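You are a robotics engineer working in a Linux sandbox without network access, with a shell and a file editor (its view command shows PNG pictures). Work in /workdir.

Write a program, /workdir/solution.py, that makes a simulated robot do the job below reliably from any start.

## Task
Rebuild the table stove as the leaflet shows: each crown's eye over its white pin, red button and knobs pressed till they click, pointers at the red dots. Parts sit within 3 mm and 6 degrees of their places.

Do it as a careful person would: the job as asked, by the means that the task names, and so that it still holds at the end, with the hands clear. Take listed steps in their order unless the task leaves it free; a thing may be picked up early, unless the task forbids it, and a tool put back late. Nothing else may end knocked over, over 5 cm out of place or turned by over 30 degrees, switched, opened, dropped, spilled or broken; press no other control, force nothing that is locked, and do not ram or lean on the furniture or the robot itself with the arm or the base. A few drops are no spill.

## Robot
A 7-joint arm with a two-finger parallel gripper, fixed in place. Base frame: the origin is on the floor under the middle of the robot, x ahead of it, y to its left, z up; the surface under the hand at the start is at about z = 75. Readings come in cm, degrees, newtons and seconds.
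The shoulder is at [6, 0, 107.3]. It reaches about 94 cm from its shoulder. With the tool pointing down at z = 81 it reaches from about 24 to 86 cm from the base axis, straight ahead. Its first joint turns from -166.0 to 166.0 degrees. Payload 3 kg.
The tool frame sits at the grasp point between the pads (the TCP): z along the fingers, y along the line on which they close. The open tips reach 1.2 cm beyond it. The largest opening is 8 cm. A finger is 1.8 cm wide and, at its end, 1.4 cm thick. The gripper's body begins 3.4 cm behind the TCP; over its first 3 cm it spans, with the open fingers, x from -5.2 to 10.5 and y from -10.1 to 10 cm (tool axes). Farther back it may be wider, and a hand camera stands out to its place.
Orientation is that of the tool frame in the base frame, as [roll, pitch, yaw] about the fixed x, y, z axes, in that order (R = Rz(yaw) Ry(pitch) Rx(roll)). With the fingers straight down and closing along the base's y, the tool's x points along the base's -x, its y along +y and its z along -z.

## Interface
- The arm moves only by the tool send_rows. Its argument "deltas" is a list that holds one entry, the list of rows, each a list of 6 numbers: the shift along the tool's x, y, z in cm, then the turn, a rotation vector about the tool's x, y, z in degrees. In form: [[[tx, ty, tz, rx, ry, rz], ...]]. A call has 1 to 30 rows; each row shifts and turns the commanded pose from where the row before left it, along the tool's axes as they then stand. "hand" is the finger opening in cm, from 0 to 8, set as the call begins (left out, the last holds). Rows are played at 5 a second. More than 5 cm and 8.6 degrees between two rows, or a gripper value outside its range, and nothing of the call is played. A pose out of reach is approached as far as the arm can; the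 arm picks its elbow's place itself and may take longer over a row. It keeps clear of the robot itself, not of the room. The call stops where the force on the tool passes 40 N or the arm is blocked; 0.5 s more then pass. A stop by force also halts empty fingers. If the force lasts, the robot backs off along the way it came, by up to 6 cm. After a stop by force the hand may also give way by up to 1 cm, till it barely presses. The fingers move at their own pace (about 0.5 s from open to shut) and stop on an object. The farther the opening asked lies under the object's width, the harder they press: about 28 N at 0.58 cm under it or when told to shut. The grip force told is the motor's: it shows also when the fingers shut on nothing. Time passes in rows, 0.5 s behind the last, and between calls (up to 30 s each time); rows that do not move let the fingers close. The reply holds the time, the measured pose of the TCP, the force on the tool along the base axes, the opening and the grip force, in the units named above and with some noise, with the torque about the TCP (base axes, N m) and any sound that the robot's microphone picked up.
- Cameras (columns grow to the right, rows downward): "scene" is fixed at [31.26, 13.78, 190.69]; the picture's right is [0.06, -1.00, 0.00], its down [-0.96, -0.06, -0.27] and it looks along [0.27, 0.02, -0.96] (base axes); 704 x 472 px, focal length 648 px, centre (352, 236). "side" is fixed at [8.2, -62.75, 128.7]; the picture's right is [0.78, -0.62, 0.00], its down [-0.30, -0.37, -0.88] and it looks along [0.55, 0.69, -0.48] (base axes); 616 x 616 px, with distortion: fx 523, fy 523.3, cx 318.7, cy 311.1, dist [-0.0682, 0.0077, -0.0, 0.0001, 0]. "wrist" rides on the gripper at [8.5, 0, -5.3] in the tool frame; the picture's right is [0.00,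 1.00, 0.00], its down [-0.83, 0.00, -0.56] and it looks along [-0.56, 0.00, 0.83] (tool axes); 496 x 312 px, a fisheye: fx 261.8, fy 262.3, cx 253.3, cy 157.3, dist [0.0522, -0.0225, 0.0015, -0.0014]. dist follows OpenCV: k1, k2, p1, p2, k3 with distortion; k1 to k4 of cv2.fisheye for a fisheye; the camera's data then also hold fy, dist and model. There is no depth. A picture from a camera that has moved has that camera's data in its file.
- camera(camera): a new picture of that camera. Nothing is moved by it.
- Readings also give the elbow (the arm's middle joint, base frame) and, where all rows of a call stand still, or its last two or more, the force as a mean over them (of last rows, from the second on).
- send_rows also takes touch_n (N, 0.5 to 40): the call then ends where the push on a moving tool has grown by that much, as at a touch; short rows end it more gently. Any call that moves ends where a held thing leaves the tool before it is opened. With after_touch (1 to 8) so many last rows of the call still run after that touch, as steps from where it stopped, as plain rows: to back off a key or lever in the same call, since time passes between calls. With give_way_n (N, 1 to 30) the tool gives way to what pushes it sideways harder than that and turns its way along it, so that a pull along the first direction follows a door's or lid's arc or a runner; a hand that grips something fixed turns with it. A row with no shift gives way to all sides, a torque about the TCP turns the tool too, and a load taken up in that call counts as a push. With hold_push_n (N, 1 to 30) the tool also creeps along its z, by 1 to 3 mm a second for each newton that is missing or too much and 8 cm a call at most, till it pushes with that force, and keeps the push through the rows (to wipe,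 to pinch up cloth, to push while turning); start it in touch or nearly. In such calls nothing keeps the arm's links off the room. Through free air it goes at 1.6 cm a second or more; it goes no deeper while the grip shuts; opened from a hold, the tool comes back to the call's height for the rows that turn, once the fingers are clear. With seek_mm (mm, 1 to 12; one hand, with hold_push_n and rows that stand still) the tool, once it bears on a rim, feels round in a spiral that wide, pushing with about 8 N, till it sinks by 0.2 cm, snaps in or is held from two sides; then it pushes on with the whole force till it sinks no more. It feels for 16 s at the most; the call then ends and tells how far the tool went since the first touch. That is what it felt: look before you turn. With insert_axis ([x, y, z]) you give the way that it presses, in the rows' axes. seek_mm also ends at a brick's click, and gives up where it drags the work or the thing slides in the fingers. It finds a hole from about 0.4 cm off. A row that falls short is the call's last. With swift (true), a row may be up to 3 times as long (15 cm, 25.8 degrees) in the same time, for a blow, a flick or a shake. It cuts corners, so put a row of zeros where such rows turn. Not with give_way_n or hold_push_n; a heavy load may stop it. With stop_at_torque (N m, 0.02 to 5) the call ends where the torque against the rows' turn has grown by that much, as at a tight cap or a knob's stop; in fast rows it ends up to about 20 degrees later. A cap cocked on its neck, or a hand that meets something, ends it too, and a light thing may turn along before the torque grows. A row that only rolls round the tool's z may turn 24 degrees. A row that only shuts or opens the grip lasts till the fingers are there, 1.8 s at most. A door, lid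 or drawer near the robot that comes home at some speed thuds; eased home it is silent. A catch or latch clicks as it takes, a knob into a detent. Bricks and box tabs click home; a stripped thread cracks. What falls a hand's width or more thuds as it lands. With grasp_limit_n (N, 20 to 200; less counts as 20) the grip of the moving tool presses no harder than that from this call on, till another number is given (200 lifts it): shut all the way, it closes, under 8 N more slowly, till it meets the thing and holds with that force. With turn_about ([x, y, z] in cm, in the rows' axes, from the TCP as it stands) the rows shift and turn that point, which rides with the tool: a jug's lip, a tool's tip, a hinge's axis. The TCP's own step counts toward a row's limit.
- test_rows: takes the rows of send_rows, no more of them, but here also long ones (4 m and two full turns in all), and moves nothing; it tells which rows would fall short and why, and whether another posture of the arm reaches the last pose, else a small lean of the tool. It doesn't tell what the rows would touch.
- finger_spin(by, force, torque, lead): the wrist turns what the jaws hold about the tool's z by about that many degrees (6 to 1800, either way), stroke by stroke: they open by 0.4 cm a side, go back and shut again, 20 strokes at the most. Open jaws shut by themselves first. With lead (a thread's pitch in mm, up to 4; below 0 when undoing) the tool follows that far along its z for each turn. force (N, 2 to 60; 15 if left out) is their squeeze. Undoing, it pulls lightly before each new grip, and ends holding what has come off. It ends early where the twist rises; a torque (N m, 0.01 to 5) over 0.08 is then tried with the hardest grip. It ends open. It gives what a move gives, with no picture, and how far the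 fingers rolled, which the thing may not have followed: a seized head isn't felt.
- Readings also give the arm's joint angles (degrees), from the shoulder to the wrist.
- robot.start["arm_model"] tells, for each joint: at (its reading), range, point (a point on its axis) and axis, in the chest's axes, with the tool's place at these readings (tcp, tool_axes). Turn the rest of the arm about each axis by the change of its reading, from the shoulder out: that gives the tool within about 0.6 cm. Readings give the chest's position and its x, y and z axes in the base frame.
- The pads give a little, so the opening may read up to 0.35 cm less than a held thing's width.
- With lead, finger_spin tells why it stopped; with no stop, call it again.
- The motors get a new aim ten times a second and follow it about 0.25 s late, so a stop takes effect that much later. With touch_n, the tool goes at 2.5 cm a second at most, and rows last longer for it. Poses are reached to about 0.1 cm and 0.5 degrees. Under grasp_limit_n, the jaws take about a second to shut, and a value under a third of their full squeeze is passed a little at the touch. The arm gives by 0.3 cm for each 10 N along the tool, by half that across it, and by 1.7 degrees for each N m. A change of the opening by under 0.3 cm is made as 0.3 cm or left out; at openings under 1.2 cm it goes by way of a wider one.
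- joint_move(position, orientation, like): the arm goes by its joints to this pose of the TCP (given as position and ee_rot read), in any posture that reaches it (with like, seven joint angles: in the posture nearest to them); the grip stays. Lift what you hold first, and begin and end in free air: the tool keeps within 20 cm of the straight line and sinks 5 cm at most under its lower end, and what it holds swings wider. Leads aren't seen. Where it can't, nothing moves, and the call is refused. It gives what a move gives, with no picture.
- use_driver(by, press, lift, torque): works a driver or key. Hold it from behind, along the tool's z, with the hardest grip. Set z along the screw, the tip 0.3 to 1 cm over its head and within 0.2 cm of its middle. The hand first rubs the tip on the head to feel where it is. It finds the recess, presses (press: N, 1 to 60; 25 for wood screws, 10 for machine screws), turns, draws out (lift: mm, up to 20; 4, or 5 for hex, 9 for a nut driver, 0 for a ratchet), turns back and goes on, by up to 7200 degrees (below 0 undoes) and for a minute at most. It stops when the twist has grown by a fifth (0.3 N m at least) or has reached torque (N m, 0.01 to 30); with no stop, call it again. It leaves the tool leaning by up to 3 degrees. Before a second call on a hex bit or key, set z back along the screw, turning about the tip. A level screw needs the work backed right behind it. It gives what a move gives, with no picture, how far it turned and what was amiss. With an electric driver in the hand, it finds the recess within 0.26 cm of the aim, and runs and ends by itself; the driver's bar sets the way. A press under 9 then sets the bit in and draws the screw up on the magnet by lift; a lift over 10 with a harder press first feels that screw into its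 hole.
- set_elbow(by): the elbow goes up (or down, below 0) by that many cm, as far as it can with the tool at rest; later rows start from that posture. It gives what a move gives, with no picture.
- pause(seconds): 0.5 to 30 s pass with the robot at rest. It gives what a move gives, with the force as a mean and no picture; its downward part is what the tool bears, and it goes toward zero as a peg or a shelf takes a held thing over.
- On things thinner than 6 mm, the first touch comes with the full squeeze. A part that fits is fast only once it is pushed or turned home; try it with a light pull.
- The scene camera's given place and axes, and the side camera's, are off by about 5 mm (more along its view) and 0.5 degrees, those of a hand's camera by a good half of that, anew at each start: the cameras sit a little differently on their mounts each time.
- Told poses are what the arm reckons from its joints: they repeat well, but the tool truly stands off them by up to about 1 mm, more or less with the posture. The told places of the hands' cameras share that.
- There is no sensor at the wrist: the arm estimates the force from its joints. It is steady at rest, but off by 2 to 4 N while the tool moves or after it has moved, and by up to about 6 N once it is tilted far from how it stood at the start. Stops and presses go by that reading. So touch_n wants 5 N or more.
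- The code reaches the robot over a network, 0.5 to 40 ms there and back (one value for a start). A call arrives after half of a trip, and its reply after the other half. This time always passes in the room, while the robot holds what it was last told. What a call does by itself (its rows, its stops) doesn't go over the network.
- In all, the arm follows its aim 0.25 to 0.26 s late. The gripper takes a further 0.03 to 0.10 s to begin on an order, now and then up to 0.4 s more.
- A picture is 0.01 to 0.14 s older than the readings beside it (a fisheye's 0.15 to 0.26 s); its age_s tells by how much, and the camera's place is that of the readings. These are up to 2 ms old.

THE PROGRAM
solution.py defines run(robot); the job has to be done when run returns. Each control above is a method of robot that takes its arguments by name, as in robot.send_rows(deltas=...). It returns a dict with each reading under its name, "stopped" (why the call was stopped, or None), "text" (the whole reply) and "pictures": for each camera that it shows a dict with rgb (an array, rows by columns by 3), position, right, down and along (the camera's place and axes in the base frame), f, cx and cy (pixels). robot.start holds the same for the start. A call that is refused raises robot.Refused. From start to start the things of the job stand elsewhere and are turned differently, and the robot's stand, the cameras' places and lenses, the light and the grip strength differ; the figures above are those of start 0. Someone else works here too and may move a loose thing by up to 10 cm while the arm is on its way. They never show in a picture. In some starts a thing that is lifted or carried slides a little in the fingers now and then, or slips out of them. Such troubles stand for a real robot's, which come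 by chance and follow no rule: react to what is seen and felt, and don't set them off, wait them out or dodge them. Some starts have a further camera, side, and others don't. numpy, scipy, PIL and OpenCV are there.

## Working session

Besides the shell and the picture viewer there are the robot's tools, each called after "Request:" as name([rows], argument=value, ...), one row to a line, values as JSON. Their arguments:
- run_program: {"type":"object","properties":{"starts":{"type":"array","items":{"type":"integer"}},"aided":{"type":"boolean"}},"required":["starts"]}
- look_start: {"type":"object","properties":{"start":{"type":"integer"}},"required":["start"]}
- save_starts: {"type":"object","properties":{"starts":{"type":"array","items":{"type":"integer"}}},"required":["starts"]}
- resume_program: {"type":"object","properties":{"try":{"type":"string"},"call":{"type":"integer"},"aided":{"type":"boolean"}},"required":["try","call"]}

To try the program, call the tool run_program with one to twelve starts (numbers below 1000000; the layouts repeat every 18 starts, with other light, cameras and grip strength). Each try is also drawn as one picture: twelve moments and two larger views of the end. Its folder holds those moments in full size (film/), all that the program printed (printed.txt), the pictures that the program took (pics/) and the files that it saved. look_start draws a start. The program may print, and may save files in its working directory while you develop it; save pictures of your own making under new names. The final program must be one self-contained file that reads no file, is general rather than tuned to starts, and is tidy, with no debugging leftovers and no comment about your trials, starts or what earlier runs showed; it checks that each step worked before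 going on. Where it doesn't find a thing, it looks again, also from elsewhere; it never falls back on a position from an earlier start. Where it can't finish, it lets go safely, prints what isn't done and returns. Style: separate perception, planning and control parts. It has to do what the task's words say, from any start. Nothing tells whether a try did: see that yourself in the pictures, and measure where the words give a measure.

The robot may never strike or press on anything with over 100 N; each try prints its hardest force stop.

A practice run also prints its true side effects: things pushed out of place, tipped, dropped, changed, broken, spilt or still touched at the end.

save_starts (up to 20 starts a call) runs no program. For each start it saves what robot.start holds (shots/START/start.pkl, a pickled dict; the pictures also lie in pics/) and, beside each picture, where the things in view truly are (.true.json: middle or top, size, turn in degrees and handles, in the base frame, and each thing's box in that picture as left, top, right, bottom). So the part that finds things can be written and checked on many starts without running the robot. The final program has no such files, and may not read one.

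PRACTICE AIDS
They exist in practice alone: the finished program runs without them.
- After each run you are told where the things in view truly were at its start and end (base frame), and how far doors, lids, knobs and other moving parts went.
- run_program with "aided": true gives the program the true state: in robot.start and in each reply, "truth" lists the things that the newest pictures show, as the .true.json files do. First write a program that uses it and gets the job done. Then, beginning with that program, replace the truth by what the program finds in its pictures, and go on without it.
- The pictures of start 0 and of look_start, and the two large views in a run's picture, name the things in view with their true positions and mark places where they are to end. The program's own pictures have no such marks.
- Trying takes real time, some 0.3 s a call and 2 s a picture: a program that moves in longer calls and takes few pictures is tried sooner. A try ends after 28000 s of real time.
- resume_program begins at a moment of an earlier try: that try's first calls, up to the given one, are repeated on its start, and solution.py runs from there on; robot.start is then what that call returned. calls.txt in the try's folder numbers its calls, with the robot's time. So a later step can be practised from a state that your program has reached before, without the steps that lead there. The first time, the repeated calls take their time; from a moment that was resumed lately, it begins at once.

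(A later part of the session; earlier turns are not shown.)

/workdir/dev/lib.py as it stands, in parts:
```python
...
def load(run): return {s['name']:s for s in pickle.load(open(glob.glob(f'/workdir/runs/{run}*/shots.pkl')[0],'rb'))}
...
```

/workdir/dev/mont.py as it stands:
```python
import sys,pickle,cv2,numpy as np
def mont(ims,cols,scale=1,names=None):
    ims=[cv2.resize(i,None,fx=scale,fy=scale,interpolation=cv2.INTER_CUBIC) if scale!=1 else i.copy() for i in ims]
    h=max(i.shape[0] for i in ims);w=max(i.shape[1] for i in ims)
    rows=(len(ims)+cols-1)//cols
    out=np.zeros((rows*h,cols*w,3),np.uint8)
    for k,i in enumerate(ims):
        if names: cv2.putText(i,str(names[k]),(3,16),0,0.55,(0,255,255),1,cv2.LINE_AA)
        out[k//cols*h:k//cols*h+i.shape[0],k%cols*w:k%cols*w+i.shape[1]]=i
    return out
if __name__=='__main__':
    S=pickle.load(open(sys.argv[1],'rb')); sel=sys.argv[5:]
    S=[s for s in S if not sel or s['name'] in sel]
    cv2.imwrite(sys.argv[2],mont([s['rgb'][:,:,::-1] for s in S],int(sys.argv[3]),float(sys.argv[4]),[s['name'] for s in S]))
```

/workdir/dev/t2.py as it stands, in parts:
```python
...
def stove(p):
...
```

View /workdir/v/m0.png

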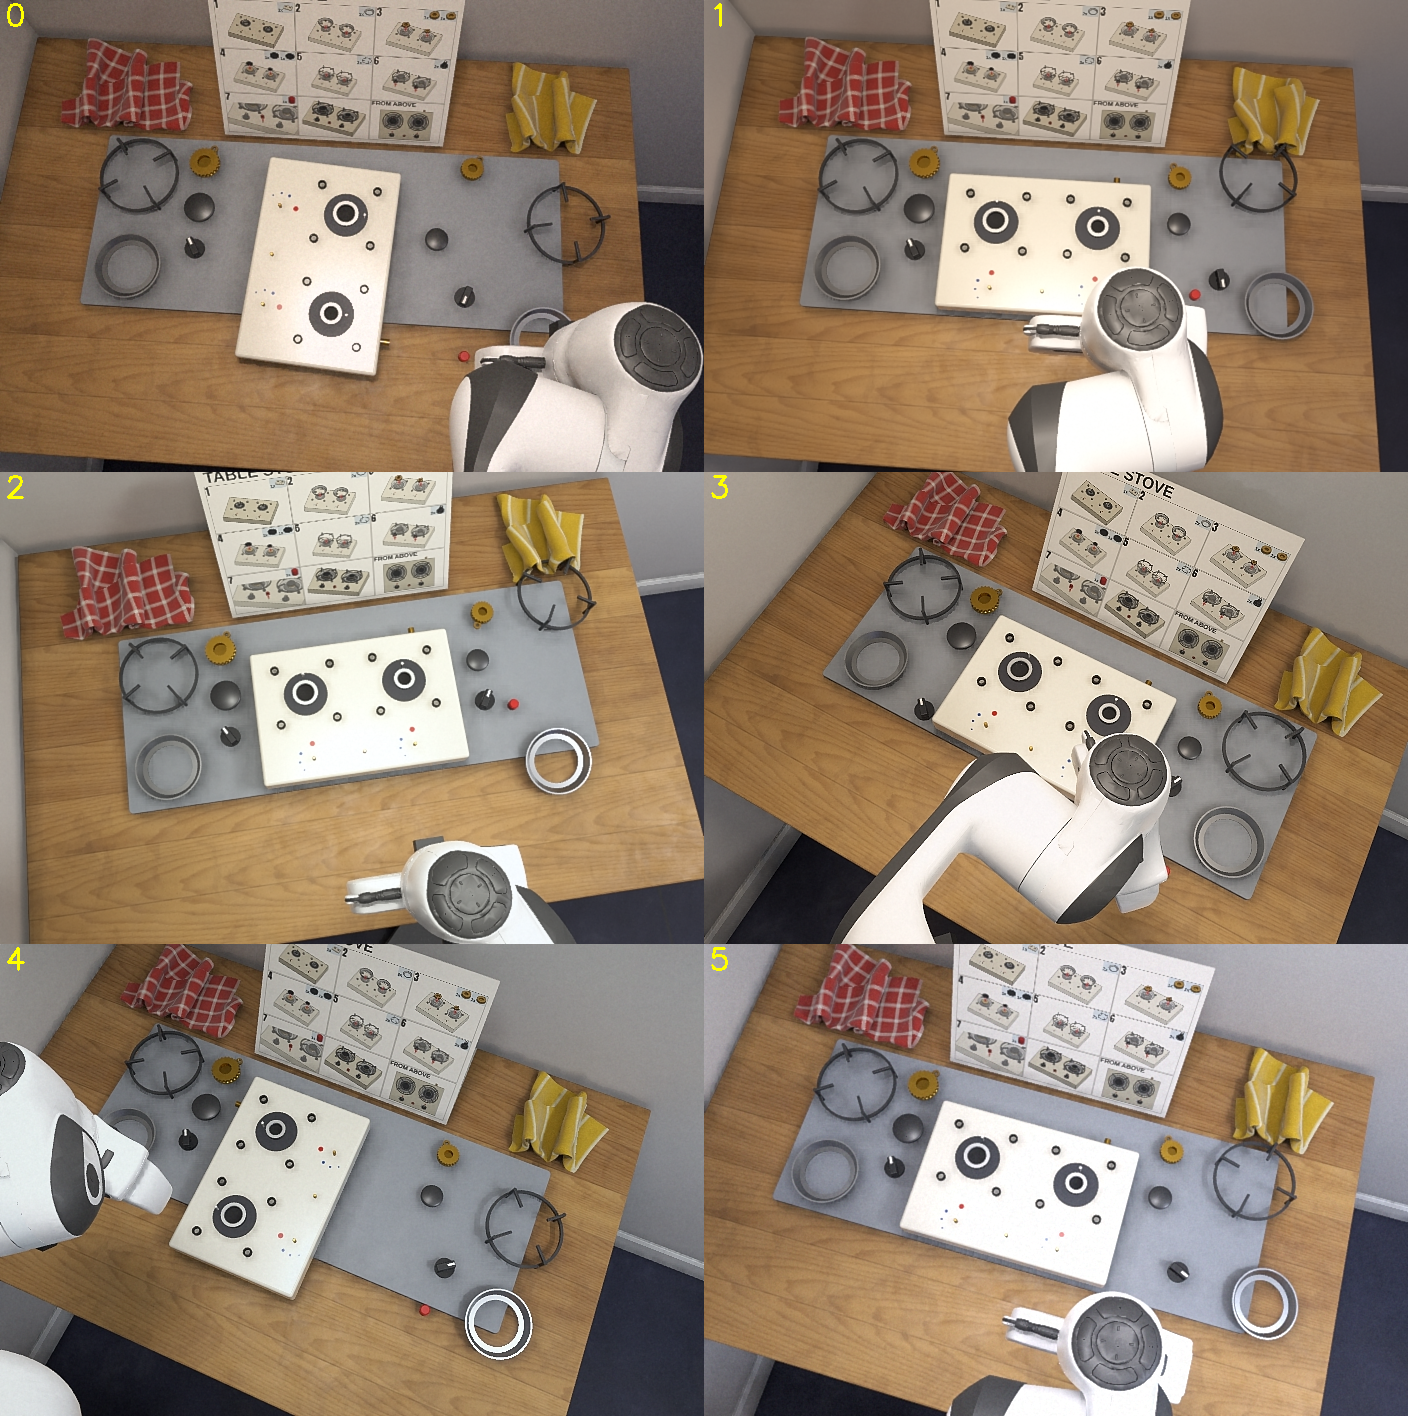

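View /workdir/v/m1.png

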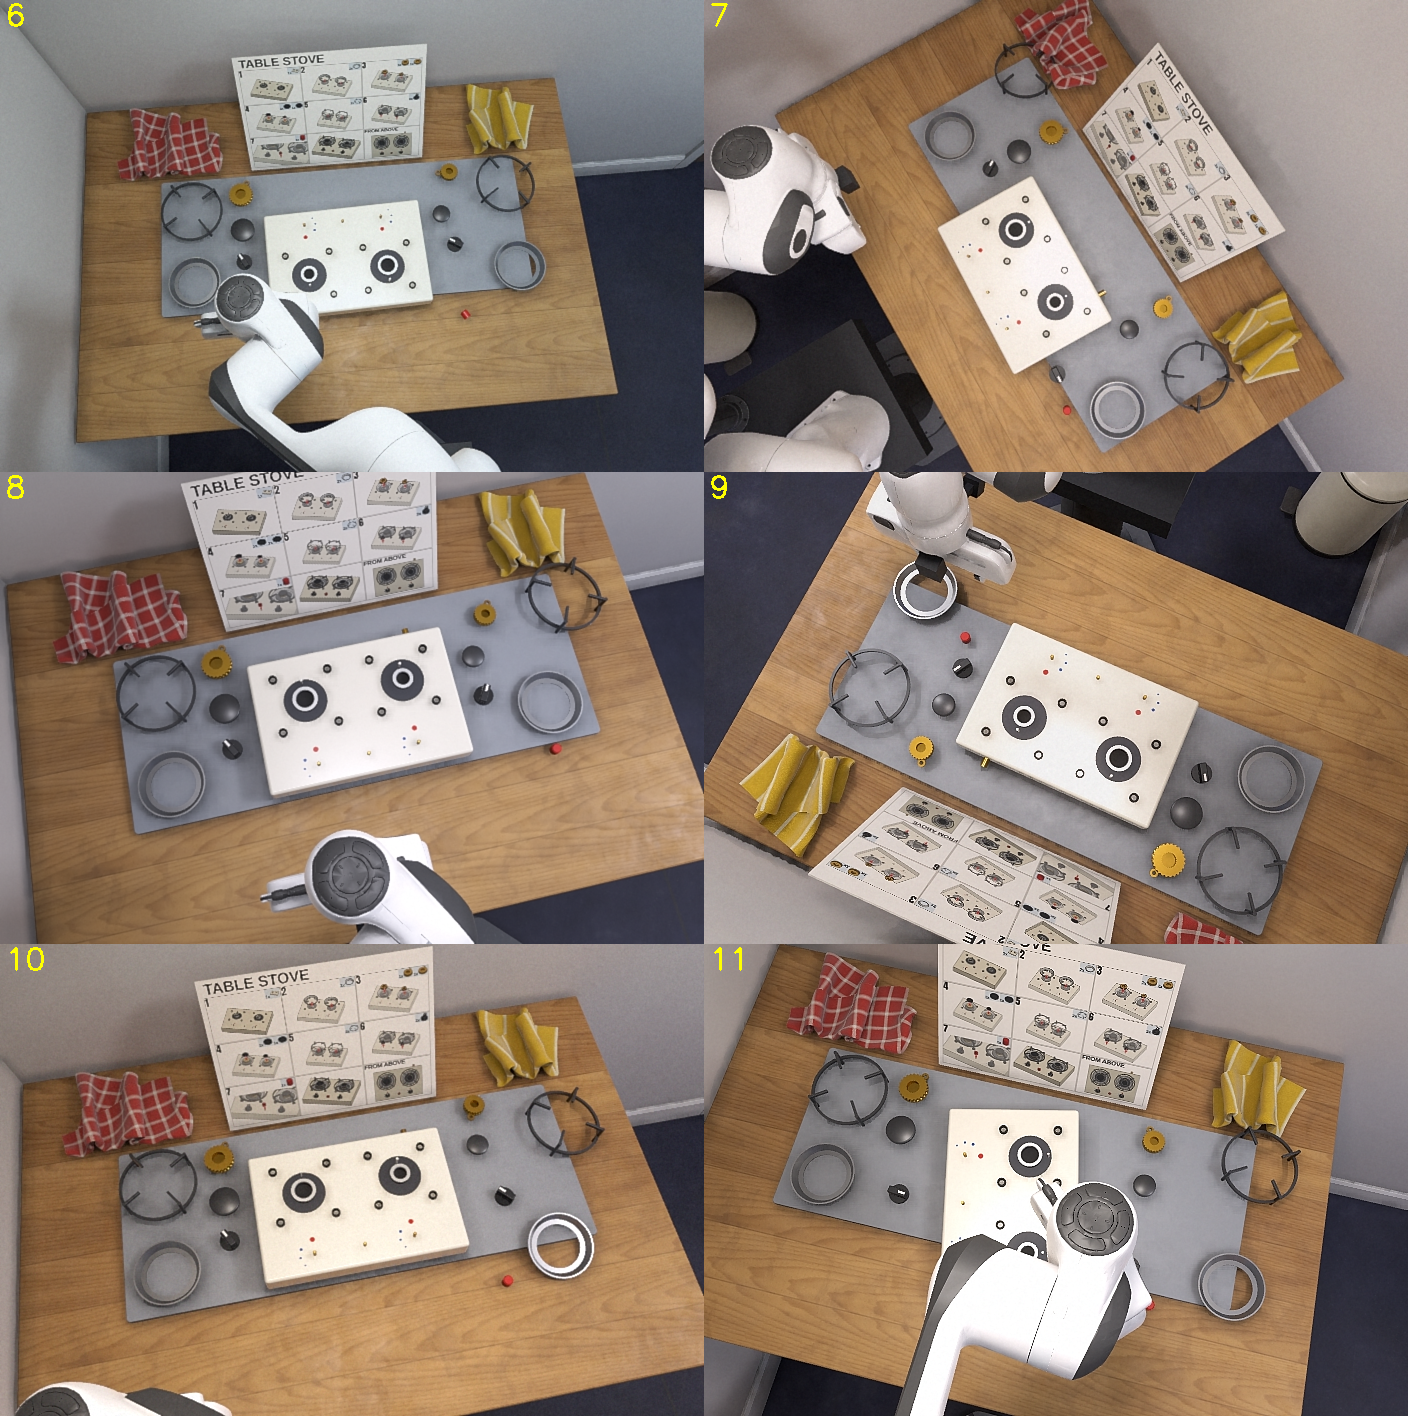

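View /workdir/v/m2.png

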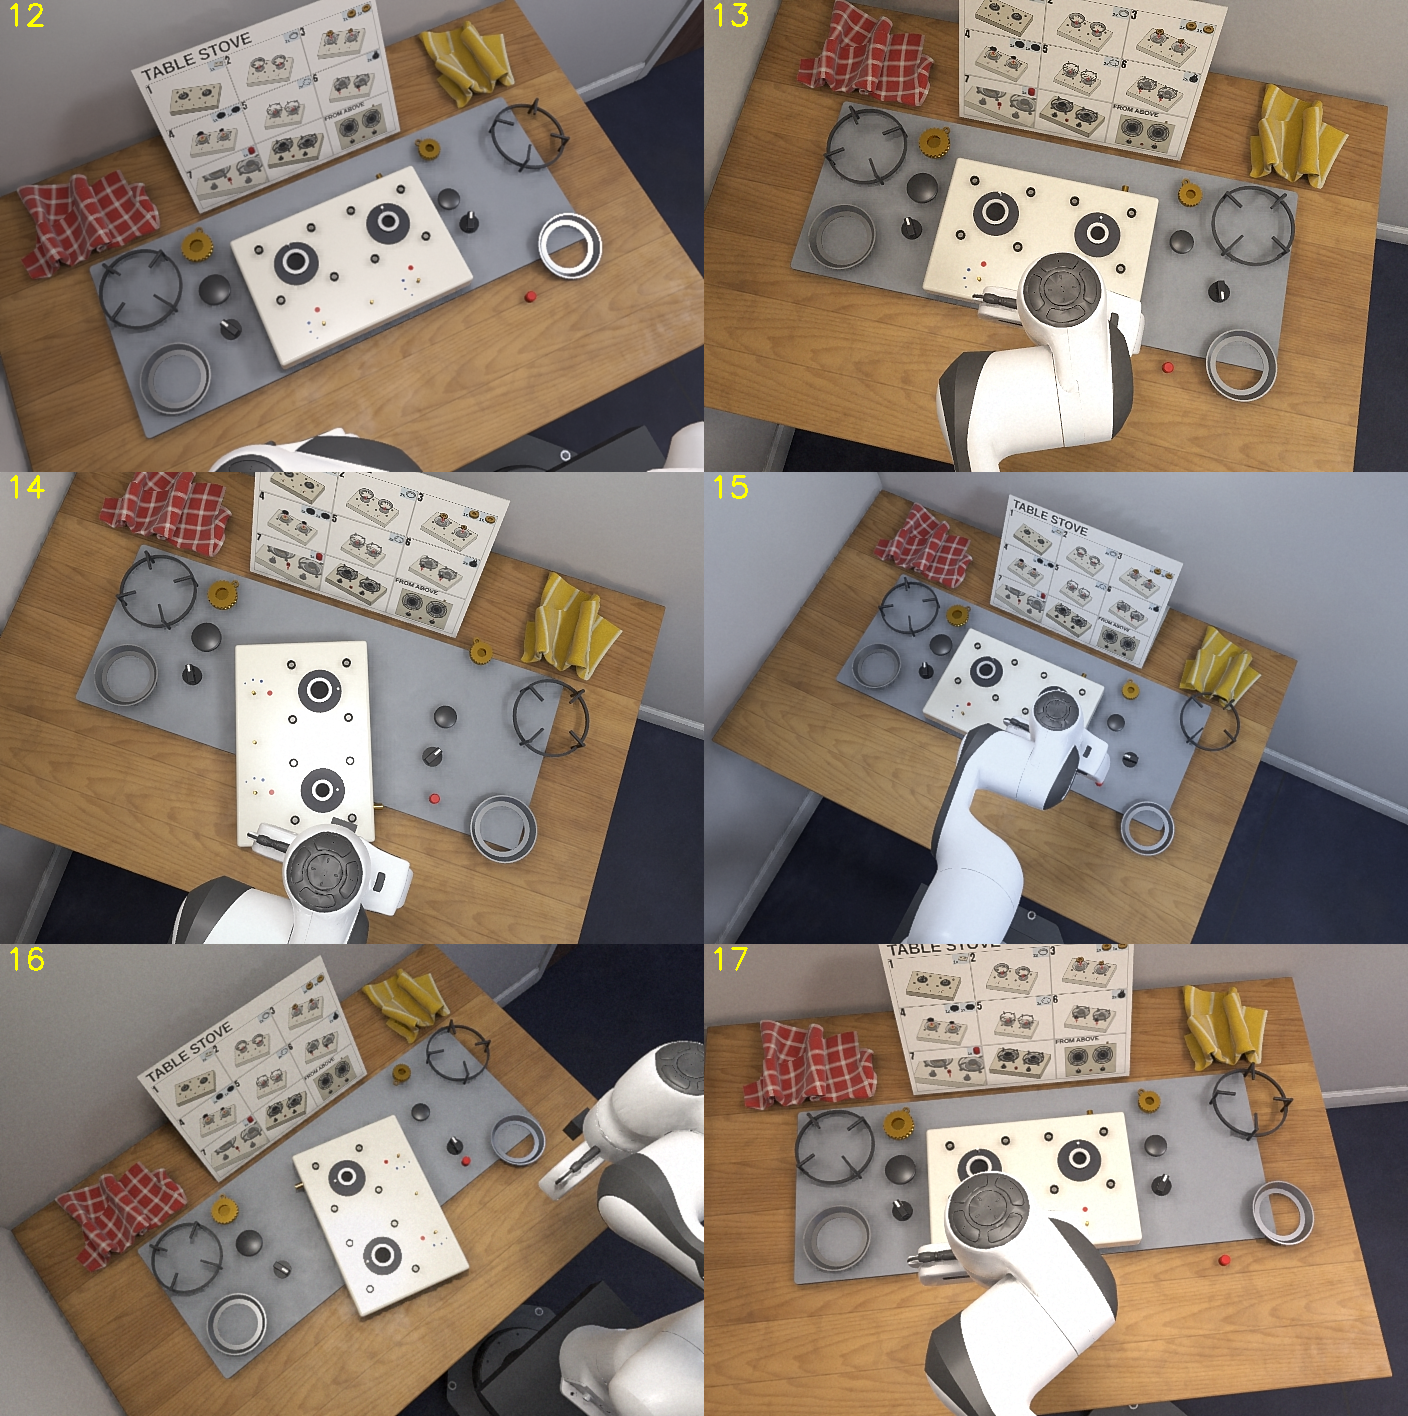

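```bash
cd /workdir; python -c "
import json,glob,numpy as np
for i in range(18):
    d={}
    for f in glob.glob(f'shots/{i}/pics/*.true.json'):
        for t in json.load(open(f))['things']: d[(t['name'],tuple(t['centre']))]=t
    print(i,' | '.join(f\"{t['name'].split()[0][:2]}{t['name'].split()[-1][:3]} {t['centre'][0]:.0f},{t['centre'][1]:.0f} y{t['yaw']:.0f}\"+(f\" t{t['tilt']}\" if t['tilt'] else '') for t in d.values()))
"; cat runs/006_start13/printed.txt | cut -c1-220 | head -130
```

```text
0 crsto 58,20 y176 t2 | strin 56,56 y-90 | lacro 77,44 y-115 | lalid 68,45 y-90 | rosup 74,56 y-100 | strin 48,-18 y-56 t10 | smcro 79,-6 y-124 | smlid 65,1 y-163 | rosup 69,-22 y57 t7 | blkno 60,45 y-60 | blkno 54,-4 y69 | rebut 44,-4 y-118
1 crsto 63,21 y-90 | strin 56,56 y-90 | lacro 77,44 y-115 | lalid 68,45 y-90 | rosup 74,56 y-100 | strin 54,-20 y172 | smcro 77,-2 y-65 | smlid 68,-3 y-90 | rosup 78,-17 y7 t5 | blkno 60,45 y-60 | blkno 58,-10 y100 | rebut 55,-6 y-168 | grboa 66,21 y-90
2 crsto 68,16 y-90 | strin 62,51 y-90 | lacro 82,39 y-115 | lalid 73,40 y-90 | rosup 78,51 y-100 | strin 53,-18 y143 t11 | smcro 82,-10 y61 | smlid 73,-8 y-90 | rosup 84,-24 y14 t7 | blkno 66,40 y-60 | blkno 66,-8 y-120 | rebut 64,-12 y161
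3 crsto 44,52 y-45 | strin 14,72 y-45 | lacro 38,79 y-70 | lalid 31,73 y-45 | rosup 26,85 y-55 | strin 65,22 y-48 | smcro 70,46 y-20 | smlid 64,39 y-45 | rosup 76,35 y-35 | blkno 21,60 y-1 | blkno 59,34 y-75 | rebut 53,21 y-23 | grboa 46,54 y-45
4 crsto 64,21 y0 t2 | strin 62,51 y-90 | lacro 82,39 y-115 | lalid 73,40 y-90 | rosup 78,51 y-100 | strin 56,-26 y-34 t10 | smcro 82,-7 y-65 | smlid 73,-8 y-90 | rosup 74,-25 y176 t7 | blkno 66,40 y-60 | blkno 62,-14 y-144 | rebut 53,-14 y92
5 crsto 63,21 y-90 | strin 56,56 y-90 | lacro 77,44 y-115 | lalid 68,45 y-90 | rosup 74,56 y-100 | strin 55,-24 y118 t10 | smcro 77,-2 y-65 | smlid 68,-3 y-90 | rosup 76,-18 y-60 | blkno 60,45 y-60 | blkno 56,-9 y156 | rebut 45,-8 y-177
6 crsto 58,11 y92 | strin 56,46 y-90 | lacro 77,34 y-115 | lalid 68,35 y-90 | rosup 74,46 y-100 | strin 54,-29 y-57 | smcro 78,-15 y-2 | smlid 68,-13 y-90 | rosup 74,-29 y169 t7 | blkno 60,35 y-60 | blkno 61,-15 y-31 | rebut 44,-15 y120 t90 | grboa 66,11 y-90
7 crsto 56,10 y-93 t4 | strin 56,46 y-90 | lacro 77,34 y-115 | lalid 68,35 y-90 | rosup 80,51 y-122 t7 | strin 57,-26 y89 | smcro 77,-12 y-65 | smlid 68,-13 y-90 | rosup 75,-29 y-81 t7 | blkno 60,35 y-60 | blkno 50,-13 y176 | rebut 48,-20 y180
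8 crsto 68,16 y-90 | strin 62,51 y-90 | lacro 82,39 y-115 | lalid 73,40 y-90 | rosup 78,51 y-100 | strin 62,-19 y-90 | smcro 81,-12 y-117 | smlid 73,-8 y-90 | rosup 81,-28 y-71 t7 | blkno 66,40 y-60 | blkno 66,-8 y-120 | rebut 53,-18 y-24 | grboa 71,16 y-90
9 crsto 63,21 y-90 | strin 56,56 y-90 | lacro 77,44 y-115 | lalid 68,45 y-90 | rosup 74,56 y-100 | strin 50,-16 y30 | smcro 77,-2 y-65 | smlid 68,-3 y-90 | rosup 71,-16 y102 | blkno 60,45 y-60 | blkno 60,-3 y-120 | rebut 55,-5 y43 | grboa 66,21 y-90
10 crsto 68,16 y-90 | strin 62,51 y-90 | lacro 82,39 y-115 | lalid 73,40 y-90 | rosup 78,51 y-100 | strin 53,-19 y95 t12 | smcro 84,-11 y63 | smlid 76,-10 y15 | rosup 77,-28 y101 t7 | blkno 66,40 y-60 | blkno 64,-12 y-47 | rebut 49,-8 y102
11 crsto 42,48 y-122 t2 | strin 14,72 y-45 | lacro 38,79 y-70 | lalid 31,73 y-45 | rosup 26,85 y-55 | strin 67,16 y166 | smcro 70,46 y-20 | smlid 64,39 y-45 | rosup 85,31 y31 t5 | blkno 25,62 y-140 | blkno 54,28 y36 | rebut 53,21 y82 | grboa 46,54 y-45
12 crsto 63,21 y-90 | strin 56,56 y-90 | lacro 77,44 y-115 | lalid 68,45 y-90 | rosup 74,56 y-100 | strin 49,-17 y178 t13 | smcro 77,-2 y-65 | smlid 66,-1 y-87 | rosup 72,-21 y96 t7 | blkno 60,45 y-60 | blkno 60,-3 y-120 | rebut 44,-6 y2
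13 crsto 63,21 y-90 | strin 56,56 y-90 | lacro 77,44 y-115 | lalid 68,45 y-90 | rosup 74,56 y-100 | strin 49,-16 y135 | smcro 77,-2 y-65 | smlid 68,-3 y-90 | rosup 74,-14 y-80 | blkno 60,45 y-60 | blkno 61,-10 y104 | rebut 46,-4 y68 | grboa 66,21 y-90
14 crsto 55,10 y-159 t2 | strin 56,46 y-90 | lacro 77,34 y-115 | lalid 68,35 y-90 | rosup 74,46 y-100 | strin 52,-28 y-135 | smcro 82,-15 y-57 | smlid 68,-13 y-90 | rosup 74,-31 y106 t7 | blkno 60,35 y-60 | blkno 60,-13 y-120 | rebut 53,-15 y10 | grboa 66,11 y-90
15 crsto 63,21 y-90 | strin 56,56 y-90 | lacro 77,44 y-115 | lalid 68,45 y-90 | rosup 74,56 y-100 | strin 48,-19 y-17 t10 | smcro 77,-2 y-65 | smlid 68,-3 y-90 | rosup 78,-23 y-68 t7 | blkno 60,45 y-60 | blkno 62,-9 y6 | rebut 54,-5 y-132 | grboa 66,21 y-90
16 crsto 56,16 y-15 t2 | strin 56,51 y-90 | lacro 77,39 y-115 | lalid 68,40 y-90 | rosup 74,51 y-100 | strin 50,-20 y60 | smcro 78,-10 y22 | smlid 68,-8 y-90 | rosup 74,-24 y18 | blkno 60,38 y110 | blkno 57,-8 y-100 | rebut 53,-8 y-90
17 crsto 63,21 y-90 | strin 56,56 y-90 | lacro 77,44 y-115 | lalid 68,45 y-90 | rosup 74,56 y-100 | strin 53,-23 y41 t11 | smcro 77,-2 y-65 | smlid 68,-3 y-90 | rosup 75,-22 y35 t7 | blkno 60,45 y-60 | blkno 60,-3 y-120 | rebut 46,-12 y-49 | grboa 66,21 y-90
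===== crown
closed 4.12 38.3 [-0.4, -1.0, -1.1]
([77.4, -2.4, 82.2], -65.0, 0, [81.2, 83.3]) 4.12 [-0.8, -0.1, -3.0]
go [ 31.99 -70.08 129.03] err [0.02 0.05 0.05] [-0.39  0.11  0.04] None [0.9, 0.7, -1.9] 4.12 37.9 {}
([65.6, 12.2, 84.9], -90.0, 0, [83.9, 86.0]) [-0.    0.05  1.6 ]
    [0.01 0.04 1.43] [0.7 0.5 1.1] 
    [0.02 0.06 1.29] [1.1 0.4 1.7] 
    [0.03 0.06 1.15] [0.5 0.2 1.9] 
    [0.02 0.06 1.01] [0.2 0.7 1.8] 
    [0.03 0.06 0.84] [0.4 0.6 2.3] 
    [0.01 0.05 0.67] [1.  0.2 2.1] 
    [0.03 0.07 0.55] [0.2 0.2 2. ] 
    [0.04 0.05 0.37] [0.4 0.  2.6] 
    [0.04 0.05 0.23] [-0.1  0.2  2.8] 
    [0.04 0.04 0.07] [-0.4  1.   2. ] 
    [-0.    0.05 -0.07] [0.5 0.2 2.8] 
    [-0.    0.05 -0.07] [0.2 0.3 5.6] 
    [-0.    0.05 -0.07] [-1.3 -0.1  9.4] 
    [ 0.01  0.05 -0.07] [-2.5 -0.3 11.7] 
    [ 0.05  0.06 -0.08] [-3.4 -0.6 15.1] 
([65.7, 12.2, 83.2], -90.0, 0, [82.2, 84.3])
after ([65.7, 12.2, 83.2], -90.0, 0, [82.2, 84.3])
===== lid
closed 4.0 37.5 [-1.6, 2.3, 9.5]
([68.0, -2.7, 80.9], -90.0, 2, [80.1, 81.8]) 4.0 [-1.2, -1.4, -3.5]
go [ 31.99 -70.08 129.03] err [ 0.11 -0.01  0.  ] [ 27.71 -10.68   0.14] stopped in row 2: the held thing left the tool; the commanded pose is now the measured one [0.6, -0.5, -1.5] 0.0 26.9 {'heard': 'thud', 'stops so f
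([19.6, -76.5, 0.7], 132.0, 180, [0.0, 1.5]) [-0.04  0.07  1.56]
    [-0.04  0.05  1.45] [ 0.2 -0.7  0.6] {'stops so far': '1, the hardest at 40 N'}
    [-0.05  0.06  1.24] [ 0.  -0.4  1.3] {'stops so far': '1, the hardest at 40 N'}
    [-0.04  0.04  1.14] [ 0.7 -0.2  1.7] {'stops so far': '1, the hardest at 40 N'}
    [-0.02  0.05  1.02] [ 0.9 -0.7  1.4] {'stops so far': '1, the hardest at 40 N'}
    [-0.07  0.06  0.83] [ 0.1 -0.4  1.8] {'stops so far': '1, the hardest at 40 N'}
    [-0.06  0.06  0.67] [-0.1 -0.5  1.6] {'stops so far': '1, the hardest at 40 N'}
    [-0.05  0.07  0.56] [ 0.4 -0.4  0.9] {'stops so far': '1, the hardest at 40 N'}
    [-0.04  0.07  0.4 ] [ 1.  -0.6  1.3] {'stops so far': '1, the hardest at 40 N'}
    [-0.03  0.07  0.26] [ 1.  -0.7  1.4] {'stops so far': '1, the hardest at 40 N'}
    [-0.04  0.05  0.11] [ 0.9 -0.4  1.8] {'stops so far': '1, the hardest at 40 N'}
    [-0.04  0.05  0.  ] [0.6 0.  3.7] {'stops so far': '1, the hardest at 40 N'}
    [-0.04  0.05  0.  ] [-0.6 -0.5  6.4] {'stops so far': '1, the hardest at 40 N'}
    [-0.04  0.05  0.  ] [-1.7 -0.5  8.5] {'stops so far': '1, the hardest at 40 N'}
    [-0.04  0.05 -0.01] [-3.4 -1.1 12.4] {'stops so far': '1, the hardest at 40 N'}
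([19.6, -76.5, 0.7], 132.0, 180, [0.0, 1.5])
after ([19.6, -76.5, 0.7], 132.0, 180, [0.0, 1.5])
===== support
closed 0.48 38.3 [-1.2, -1.1, 1.1]
([73.4, -14.4, 83.5], -79.0, 1, [81.0, 85.9]) 0.52 [-0.1, -1.5, -2.6]
([65.0, 12.2, 85.5], -89.0, 1, [83.0, 88.1]) [0.04 0.05 1.56]
    [0.02 0.04 1.4 ] [ 0.3  0.  -0.7] {'stops so far': '1, the hardest at 40 N'}
    [0.06 0.03 1.24] [0.  0.3 0. ] {'stops so far': '1, the hardest at 40 N'}
    [0.04 0.02 1.05] [-0.2  1.   1. ] {'stops so far': '1, the hardest at 40 N'}
    [0.03 0.01 0.91] [0.1 1.  0.5] {'stops so far': '1, the hardest at 40 N'}
    [0.05 0.01 0.79] [-0.1  1.2  0. ] {'stops so far': '1, the hardest at 40 N'}
    [ 0.05 -0.    0.66] [-0.4  1.6  0.1] {'stops so far': '1, the hardest at 40 N'}
    [0.07 0.01 0.5 ] [0.  1.6 0.2] {'stops so far': '1, the hardest at 40 N'}
    [0.06 0.03 0.37] [0.6 1.2 1.1] {'stops so far': '1, the hardest at 40 N'}
    [0.05 0.02 0.21] [0.3 1.2 0.8] {'stops so far': '1, the hardest at 40 N'}
    [0.08 0.04 0.04] [0.6 1.6 0.4] {'stops so far': '1, the hardest at 40 N'}
    [ 0.07  0.02 -0.08] [0.6 1.  0.5] {'stops so far': '1, the hardest at 40 N'}
    [ 0.07  0.02 -0.1 ] [1.3 0.9 2. ] {'stops so far': '1, the hardest at 40 N'}
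    [ 0.07  0.02 -0.11] [-1.3  0.8  6.2] {'stops so far': '1, the hardest at 40 N'}
    [ 0.07 -0.   -0.12] [0.6 0.9 8.9] {'stops so far': '1, the hardest at 40 N'}
    [ 0.07  0.03 -0.13] [-3.7  0.1 12. ] {'stops so far': '1, the hardest at 40 N'}
    [ 0.08  0.01 -0.16] [-4.3 -0.4 13.7] {'stops so far': '1, the hardest at 40 N'}
([65.1, 12.1, 84.2], -89.0, 2, [81.6, 86.8])
after ([65.1, 12.2, 84.0], -89.0, 0, [81.7, 86.4])
===== knob
closed 1.24 38.2 [-0.7, 0.1, 3.8]
([61.0, -10.5, 82.2], 104.0, 1, [80.9, 83.5]) 1.2 [-0.3, -0.4, -1.5]
go [ 31.99 -70.08 129.03] err [-0.06  0.01  0.09] [-0.22 -0.02  0.02] None [1.5, -0.4, -0.6] 1.2 33.3 {'stops so far': '2, the hardest at 40 N'}
([53.3, 12.2, 84.9], -90.0, 1, [83.6, 86.2]) [0.02 0.03 2.01]
    [0.04 0.01 1.91] [-0.3  0.4  0.1] {'stops so far': '2, the hardest at 40 N'}
    [ 0.05 -0.02  1.71] [0.  0.4 0.7] {'stops so far': '2, the hardest at 40 N'}
    [0.02 0.08 1.55] [0.  0.3 0.2] {'stops so far': '2, the hardest at 40 N'}
    [0.05 0.06 1.46] [-0.1  0.   0.5] {'stops so far': '2, the hardest at 40 N'}
    [0.07 0.06 1.32] [0.7 0.6 1.3] {'stops so far': '2, the hardest at 40 N'}
    [0.07 0.05 1.31] [2.  0.6 4.6] {'stops so far': '2, the hardest at 40 N'}
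    [0.1  0.04 1.11] [ 5.1 -0.8  1.2] {'stops so far': '2, the hardest at 40 N'}
    [0.1  0.01 0.9 ] [ 4.5 -0.9  0.5] {'stops so far': '2, the hardest at 40 N'}
    [0.1  0.04 0.74] [ 4.  -0.2  0.9] {'stops so far': '2, the hardest at 40 N'}
    [0.12 0.03 0.55] [4.2 0.3 2. ] {'stops so far': '2, the hardest at 40 N'}
    [0.1  0.03 0.49] [ 2.8 -0.1  2.4] {'stops so far': '2, the hardest at 40 N'}
    [0.09 0.02 0.31] [ 4.9 -0.2  3.1] {'stops so far': '2, the hardest at 40 N'}
    [0.07 0.05 0.17] [ 5.  -0.7  2.3] {'stops so far': '2, the hardest at 40 N'}
    [0.07 0.05 0.16] [4.2 1.1 4.9] {'stops so far': '2, the hardest at 40 N'}
    [0.07 0.05 0.15] [ 2.2  0.2 10.5] {'stops so far': '2, the hardest at 40 N'}
    [0.08 0.05 0.15] [ 1.6  0.1 13.1] {'stops so far': '2, the hardest at 40 N'}
    [0.11 0.03 0.05] [ 1.7  0.2 13. ] {'heard': 'snap', 'stops so far': '2, the hardest at 40 N'}
    [0.12 0.03 0.05] [-0.8  0.1 18.3] {'stops so far': '2, the hardest at 40 N'}
    [0.12 0.03 0.05] [-2.8 -0.4 24. ] {'stops so far': '2, the hardest at 40 N'}
    [0.12 0.03 0.05] [-3.4 -0.9 26.8] {'stops so far': '2, the hardest at 40 N'}
    [0.12 0.03 0.05] [-4.9 -1.8 31.8] {'stops so far': '2, the hardest at 40 N'}
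([53.4, 12.2, 83.0], -90.0, 0, [81.7, 84.2])
after ([53.4, 12.2, 83.0], -90.0, 0, [81.7, 84.2])
===== button
closed 1.68 37.8 [-0.9, -0.3, -2.1]
([46.5, -4.1, 80.9], 68.0, 0, [80.0, 81.8]) 1.68 [-0.3, -0.7, -0.2]
go [ 31.99 -70.08 129.03] err [0.04 0.08 0.05] [-0.22 -0.02  0.22] None [1.4, 0.1, -1.4] 1.68 38.2 {'stops so far': '2, the hardest at 40 N'}
([53.4, 21.0, 84.2], 68.0, 0, [83.3, 85.2]) [0.04 0.07 1.6 ]
    [0.01 0.07 1.48] [ 0.2 -0.1 -0.6] {'stops so far': '2, the hardest at 40 N'}
    [0.01 0.08 1.34] [ 0.  -0.5  0.4] {'stops so far': '2, the hardest at 40 N'}
    [0.04 0.05 1.12] [ 0.8 -0.9  1.6] {'stops so far': '2, the hardest at 40 N'}
    [0.04 0.04 1.02] [ 1.5 -1.1  1.2] {'stops so far': '2, the hardest at 40 N'}
    [0.04 0.05 0.87] [ 1.2 -1.1  0.8] {'stops so far': '2, the hardest at 40 N'}
    [0.01 0.06 0.74] [ 1.  -0.8  0.9] {'stops so far': '2, the hardest at 40 N'}
    [-0.01  0.06  0.6 ] [ 0.9 -1.   0.7] {'stops so far': '2, the hardest at 40 N'}
    [0.01 0.04 0.39] [ 1.3 -0.7  1.1] {'stops so far': '2, the hardest at 40 N'}
    [0.01 0.03 0.29] [1.1 0.  0.9] {'stops so far': '2, the hardest at 40 N'}
    [0.02 0.06 0.07] [0.5 0.4 1.1] {'stops so far': '2, the hardest at 40 N'}
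    [0.02 0.06 0.04] [0.1 0.5 3.5] {'stops so far': '2, the hardest at 40 N'}
    [0.02 0.06 0.03] [-0.4  0.6  6.1] {'stops so far': '2, the hardest at 40 N'}
    [-0.04  0.04 -0.05] [-3.  -0.3  9.8] {'heard': 'snap', 'stops so far': '2, the hardest at 40 N'}
    [-0.05  0.04 -0.05] [-2.9  0.2 12.2] {'stops so far': '2, the hardest at 40 N'}
    [-0.04  0.04 -0.05] [-4.4  0.2 17. ] {'stops so far': '2, the hardest at 40 N'}
    [-0.04  0.04 -0.05] [-4.7  0.1 19.3] {'stops so far': '2, the hardest at 40 N'}
    [-0.04  0.04 -0.06] [-6.4 -0.1 24.5] {'stops so far': '2, the hardest at 40 N'}
    [-0.04  0.03 -0.06] [-7.2 -0.2 27. ] {'stops so far': '2, the hardest at 40 N'}
    [-0.03  0.03 -0.06] [-7.9 -0.1 31.7] {'stops so far': '2, the hardest at 40 N'}
([53.4, 21.0, 82.6], 67.0, 0, [81.7, 83.5])
after ([53.4, 21.0, 82.6], 67.0, 0, [81.7, 83.5])
```

```bash
cd /workdir; export OMP_NUM_THREADS=1 OPENBLAS_NUM_THREADS=1; python dev/t6.py; cat dev/t5.py; python -c "
import pickle;p,T,c=pickle.load(open('dev/stove.pkl','rb'));print({k:round(v,3) for k,v in p.items()});print(T.round(3))"; python -c "import numpy,scipy,cv2,sys;print(numpy.__version__,scipy.__version__,cv2.__version__,sys.version)"
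```

```text
--- ri
pose [ 49.253 -15.832  76.146] yaw 0.54 lean 0.13 bias 0.0
ri=4.065(4) rb=4.926(5) rl=5.711(6) ro=5.965(6) h=1.555(5) h2=1.541(6) tb=0.248(5)
0.92/0.27 0.87/0.25 0.76/0.30 0.88/0.23
view dev rms [0.003 0.005 0.007] [0.023 0.015 0.011]
--- su
pose [ 73.458 -14.236  76.193] yaw -80.04 lean 0.07 bias 0.0
ri=6.761(6) ro=7.262(7) z0=1.718(11) z1=2.352(11) pr=0.336(2) r=7.035(6) h=4.645(12) ai=3.667(6) aw=0.344(2) az=4.294(10)
0.78/0.27 0.82/0.26 0.84/0.26 0.74/0.25
view dev rms [0.006 0.002 0.009] [0.01  0.005 0.005]
--- cr
pose [76.859 -2.648 76.164] yaw -64.84 lean 0.02 bias 0.0
r=2.106(4) rt=2.078(4) ri=0.862(3) ei=0.353(7) eo=0.672(6) e0=0.843(22) e1=1.321(12) ey=2.624(7)
0.82/0.39 0.84/0.37 0.78/0.35 0.67/0.32
view dev rms [0.007 0.004 0.019] [0.004 0.002 0.006]
--- LC
pose [76.893 44.604 76.147] yaw -115.43 lean 0.02 bias 0.0
r=2.798(6) rt=2.769(7) ri=1.250(4) ei=0.317(17) eo=0.660(15) e0=0.878(26) e1=1.316(24) ey=3.322(14)
0.77/0.34 0.77/0.35 0.64/0.35
view dev rms [0.015 0.014 0.017] [0.008 0.006 0.004]
--- li
pose [68.155 -2.663 76.146] yaw -0.09 lean 0.01 bias 0.0
z0=0.782(44) r=2.084(9) z1=1.412(43)
0.62/0.28 0.98/0.26
view dev rms [0.    0.02  0.038] [0.011 0.002 0.002]
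--- kn
pose [ 60.864 -10.518  76.179] yaw 103.69 lean 0.04 bias 0.0
r=1.808(4) z0=0.830(14) w=0.552(3) l=1.676(4) w0=0.586(16) l0=1.717(10) h=2.500(10) ph=2.556(9) pw=0.179(3) p0=0.302(9) p1=1.551(9)
0.62/0.39 0.76/0.28 0.63/0.40 0.76/0.26
view dev rms [0.006 0.013 0.025] [0.006 0.006 0.009]
--- bu
pose [46.36  -4.124 74.943] yaw -0.03 lean 0.02 bias 0.0
r=0.891(3) z1=1.627(12)
0.94/0.27 0.89/0.31 0.89/0.31
view dev rms [0.003 0.006 0.004] [0.004 0.002 0.002]
exec(open('/workdir/dev/shapefit.py').read())
def st(i): return pickle.load(open(f'/workdir/shots/{i}/start.pkl','rb'))
v=View(st(6)['pictures']['scene']); T=shift(65.7,11,75)@turn('z',-90)
im=rect(v,T,(80,50),0.125)
for x in range(-80,81,10): cv2.line(im,(int((x+80)*8),0),(int((x+80)*8),800),(0,200,0) if x else (255,0,0),1)
for y in range(-50,51,10): cv2.line(im,(0,int((50-y)*8)),(1280,int((50-y)*8)),(0,200,0) if y else (255,0,0),1)
S=load('004')
def hand(w):
    o=[Box((-2.3,-10.1,-5.5),(2.3,10.1,-3.4)),Box((-3.1,-10.3,-10.3),(3.1,10.1,-5.5)),Box((-5.2,-2.5,-9.5),(-2.8,2.5,-5.5)),
       Box((-1.5,-1.5,-1.5),(1.5,1.5,1.5),shift(8.6,0,-5.45)@turn('y',-34.3)),Box((-.6,-.6,0),(.6,.6,7),shift(8.6,0,-5.45)@turn('y',-130)),disc(5,-30,-10.3)]
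    for s in (-1,1): o+=[Box((-.9,s*w/2,-.6),(.9,s*(w/2+1.4),1.2)),Box((-1.05,s*(w/2+.8),-3.4),(1.05,s*(w/2+2.65),-.6))]
    return Model(o)
ims=[]
for n,w in(('hand-90_8',8),('hand0_8',8),('hand90_0',0)):
    p=S[n]; Tt=pose(p['tcp'],Rotation.from_euler('xyz',p['ee_rot'],degrees=True).as_matrix())
    ims.append(draw(View(p),[(hand(w),Tt)],carry(Tt,(0,0,-7)),426,1))
cv2.imwrite('v/a.png',np.vstack([im[:800,:1278],np.hstack(ims)]))
{'bx': np.float64(8.804), 'by': 3.3, 'dr': np.float64(3.905), 'dh': np.float64(0.403), 'Lo': np.float64(2.212), 'Li': np.float64(1.611), 'Lp': np.float64(3.301), 'So': np.float64(1.81), 'Si': np.float64(1.22), 'Sp': np.float64(2.605), 'cb': 0.3, 'ch': np.float64(1.395), 'pr': np.float64(0.224), 'ph': np.float64(1.985), 'si': np.float64(0.478), 'so': np.float64(0.804), 'sh': np.float64(0.694), 'sr': np.float64(7.001), 'kx': np.float64(8.803), 'ky': np.float64(-8.403), 'kr': np.float64(0.304), 'kh': np.float64(1.406), 'rr': np.float64(0.463), 'ry': np.float64(2.753), 'a1': np.float64(14.996), 'a2': np.float64(18.495), 'a3': np.float64(22.002), 'r1': np.float64(0.27), 'r2': np.float64(0.202), 'r3': np.float64(0.156), 'br': np.float64(2.549), 'mr': np.float64(0.304), 'mh': np.float64(0.997), 'my': np.float64(-8.403), 't': 1}
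[[ 0.0000e+00  1.0000e+00 -0.0000e+00  6.1753e+01]
 [-1.0000e+00  0.0000e+00  1.0000e-03  2.0974e+01]
 [ 1.0000e-03  0.0000e+00  1.0000e+00  8.1729e+01]
 [ 0.0000e+00  0.0000e+00  0.0000e+00  1.0000e+00]]
2.3.5 1.16.1 4.12.0 3.13.15 (main, Aug  5 2026, 12:25:43) [GCC 15.3.0]
```

```bash
cd /workdir; python dev/mont.py runs/006_start13/shots.pkl v/b.png 3 1 crown_up crown_hov crown_out lid_up support_up support_hov support_out knob_up knob_hov knob_out button_hov button_out
```

```text
(no output)
```

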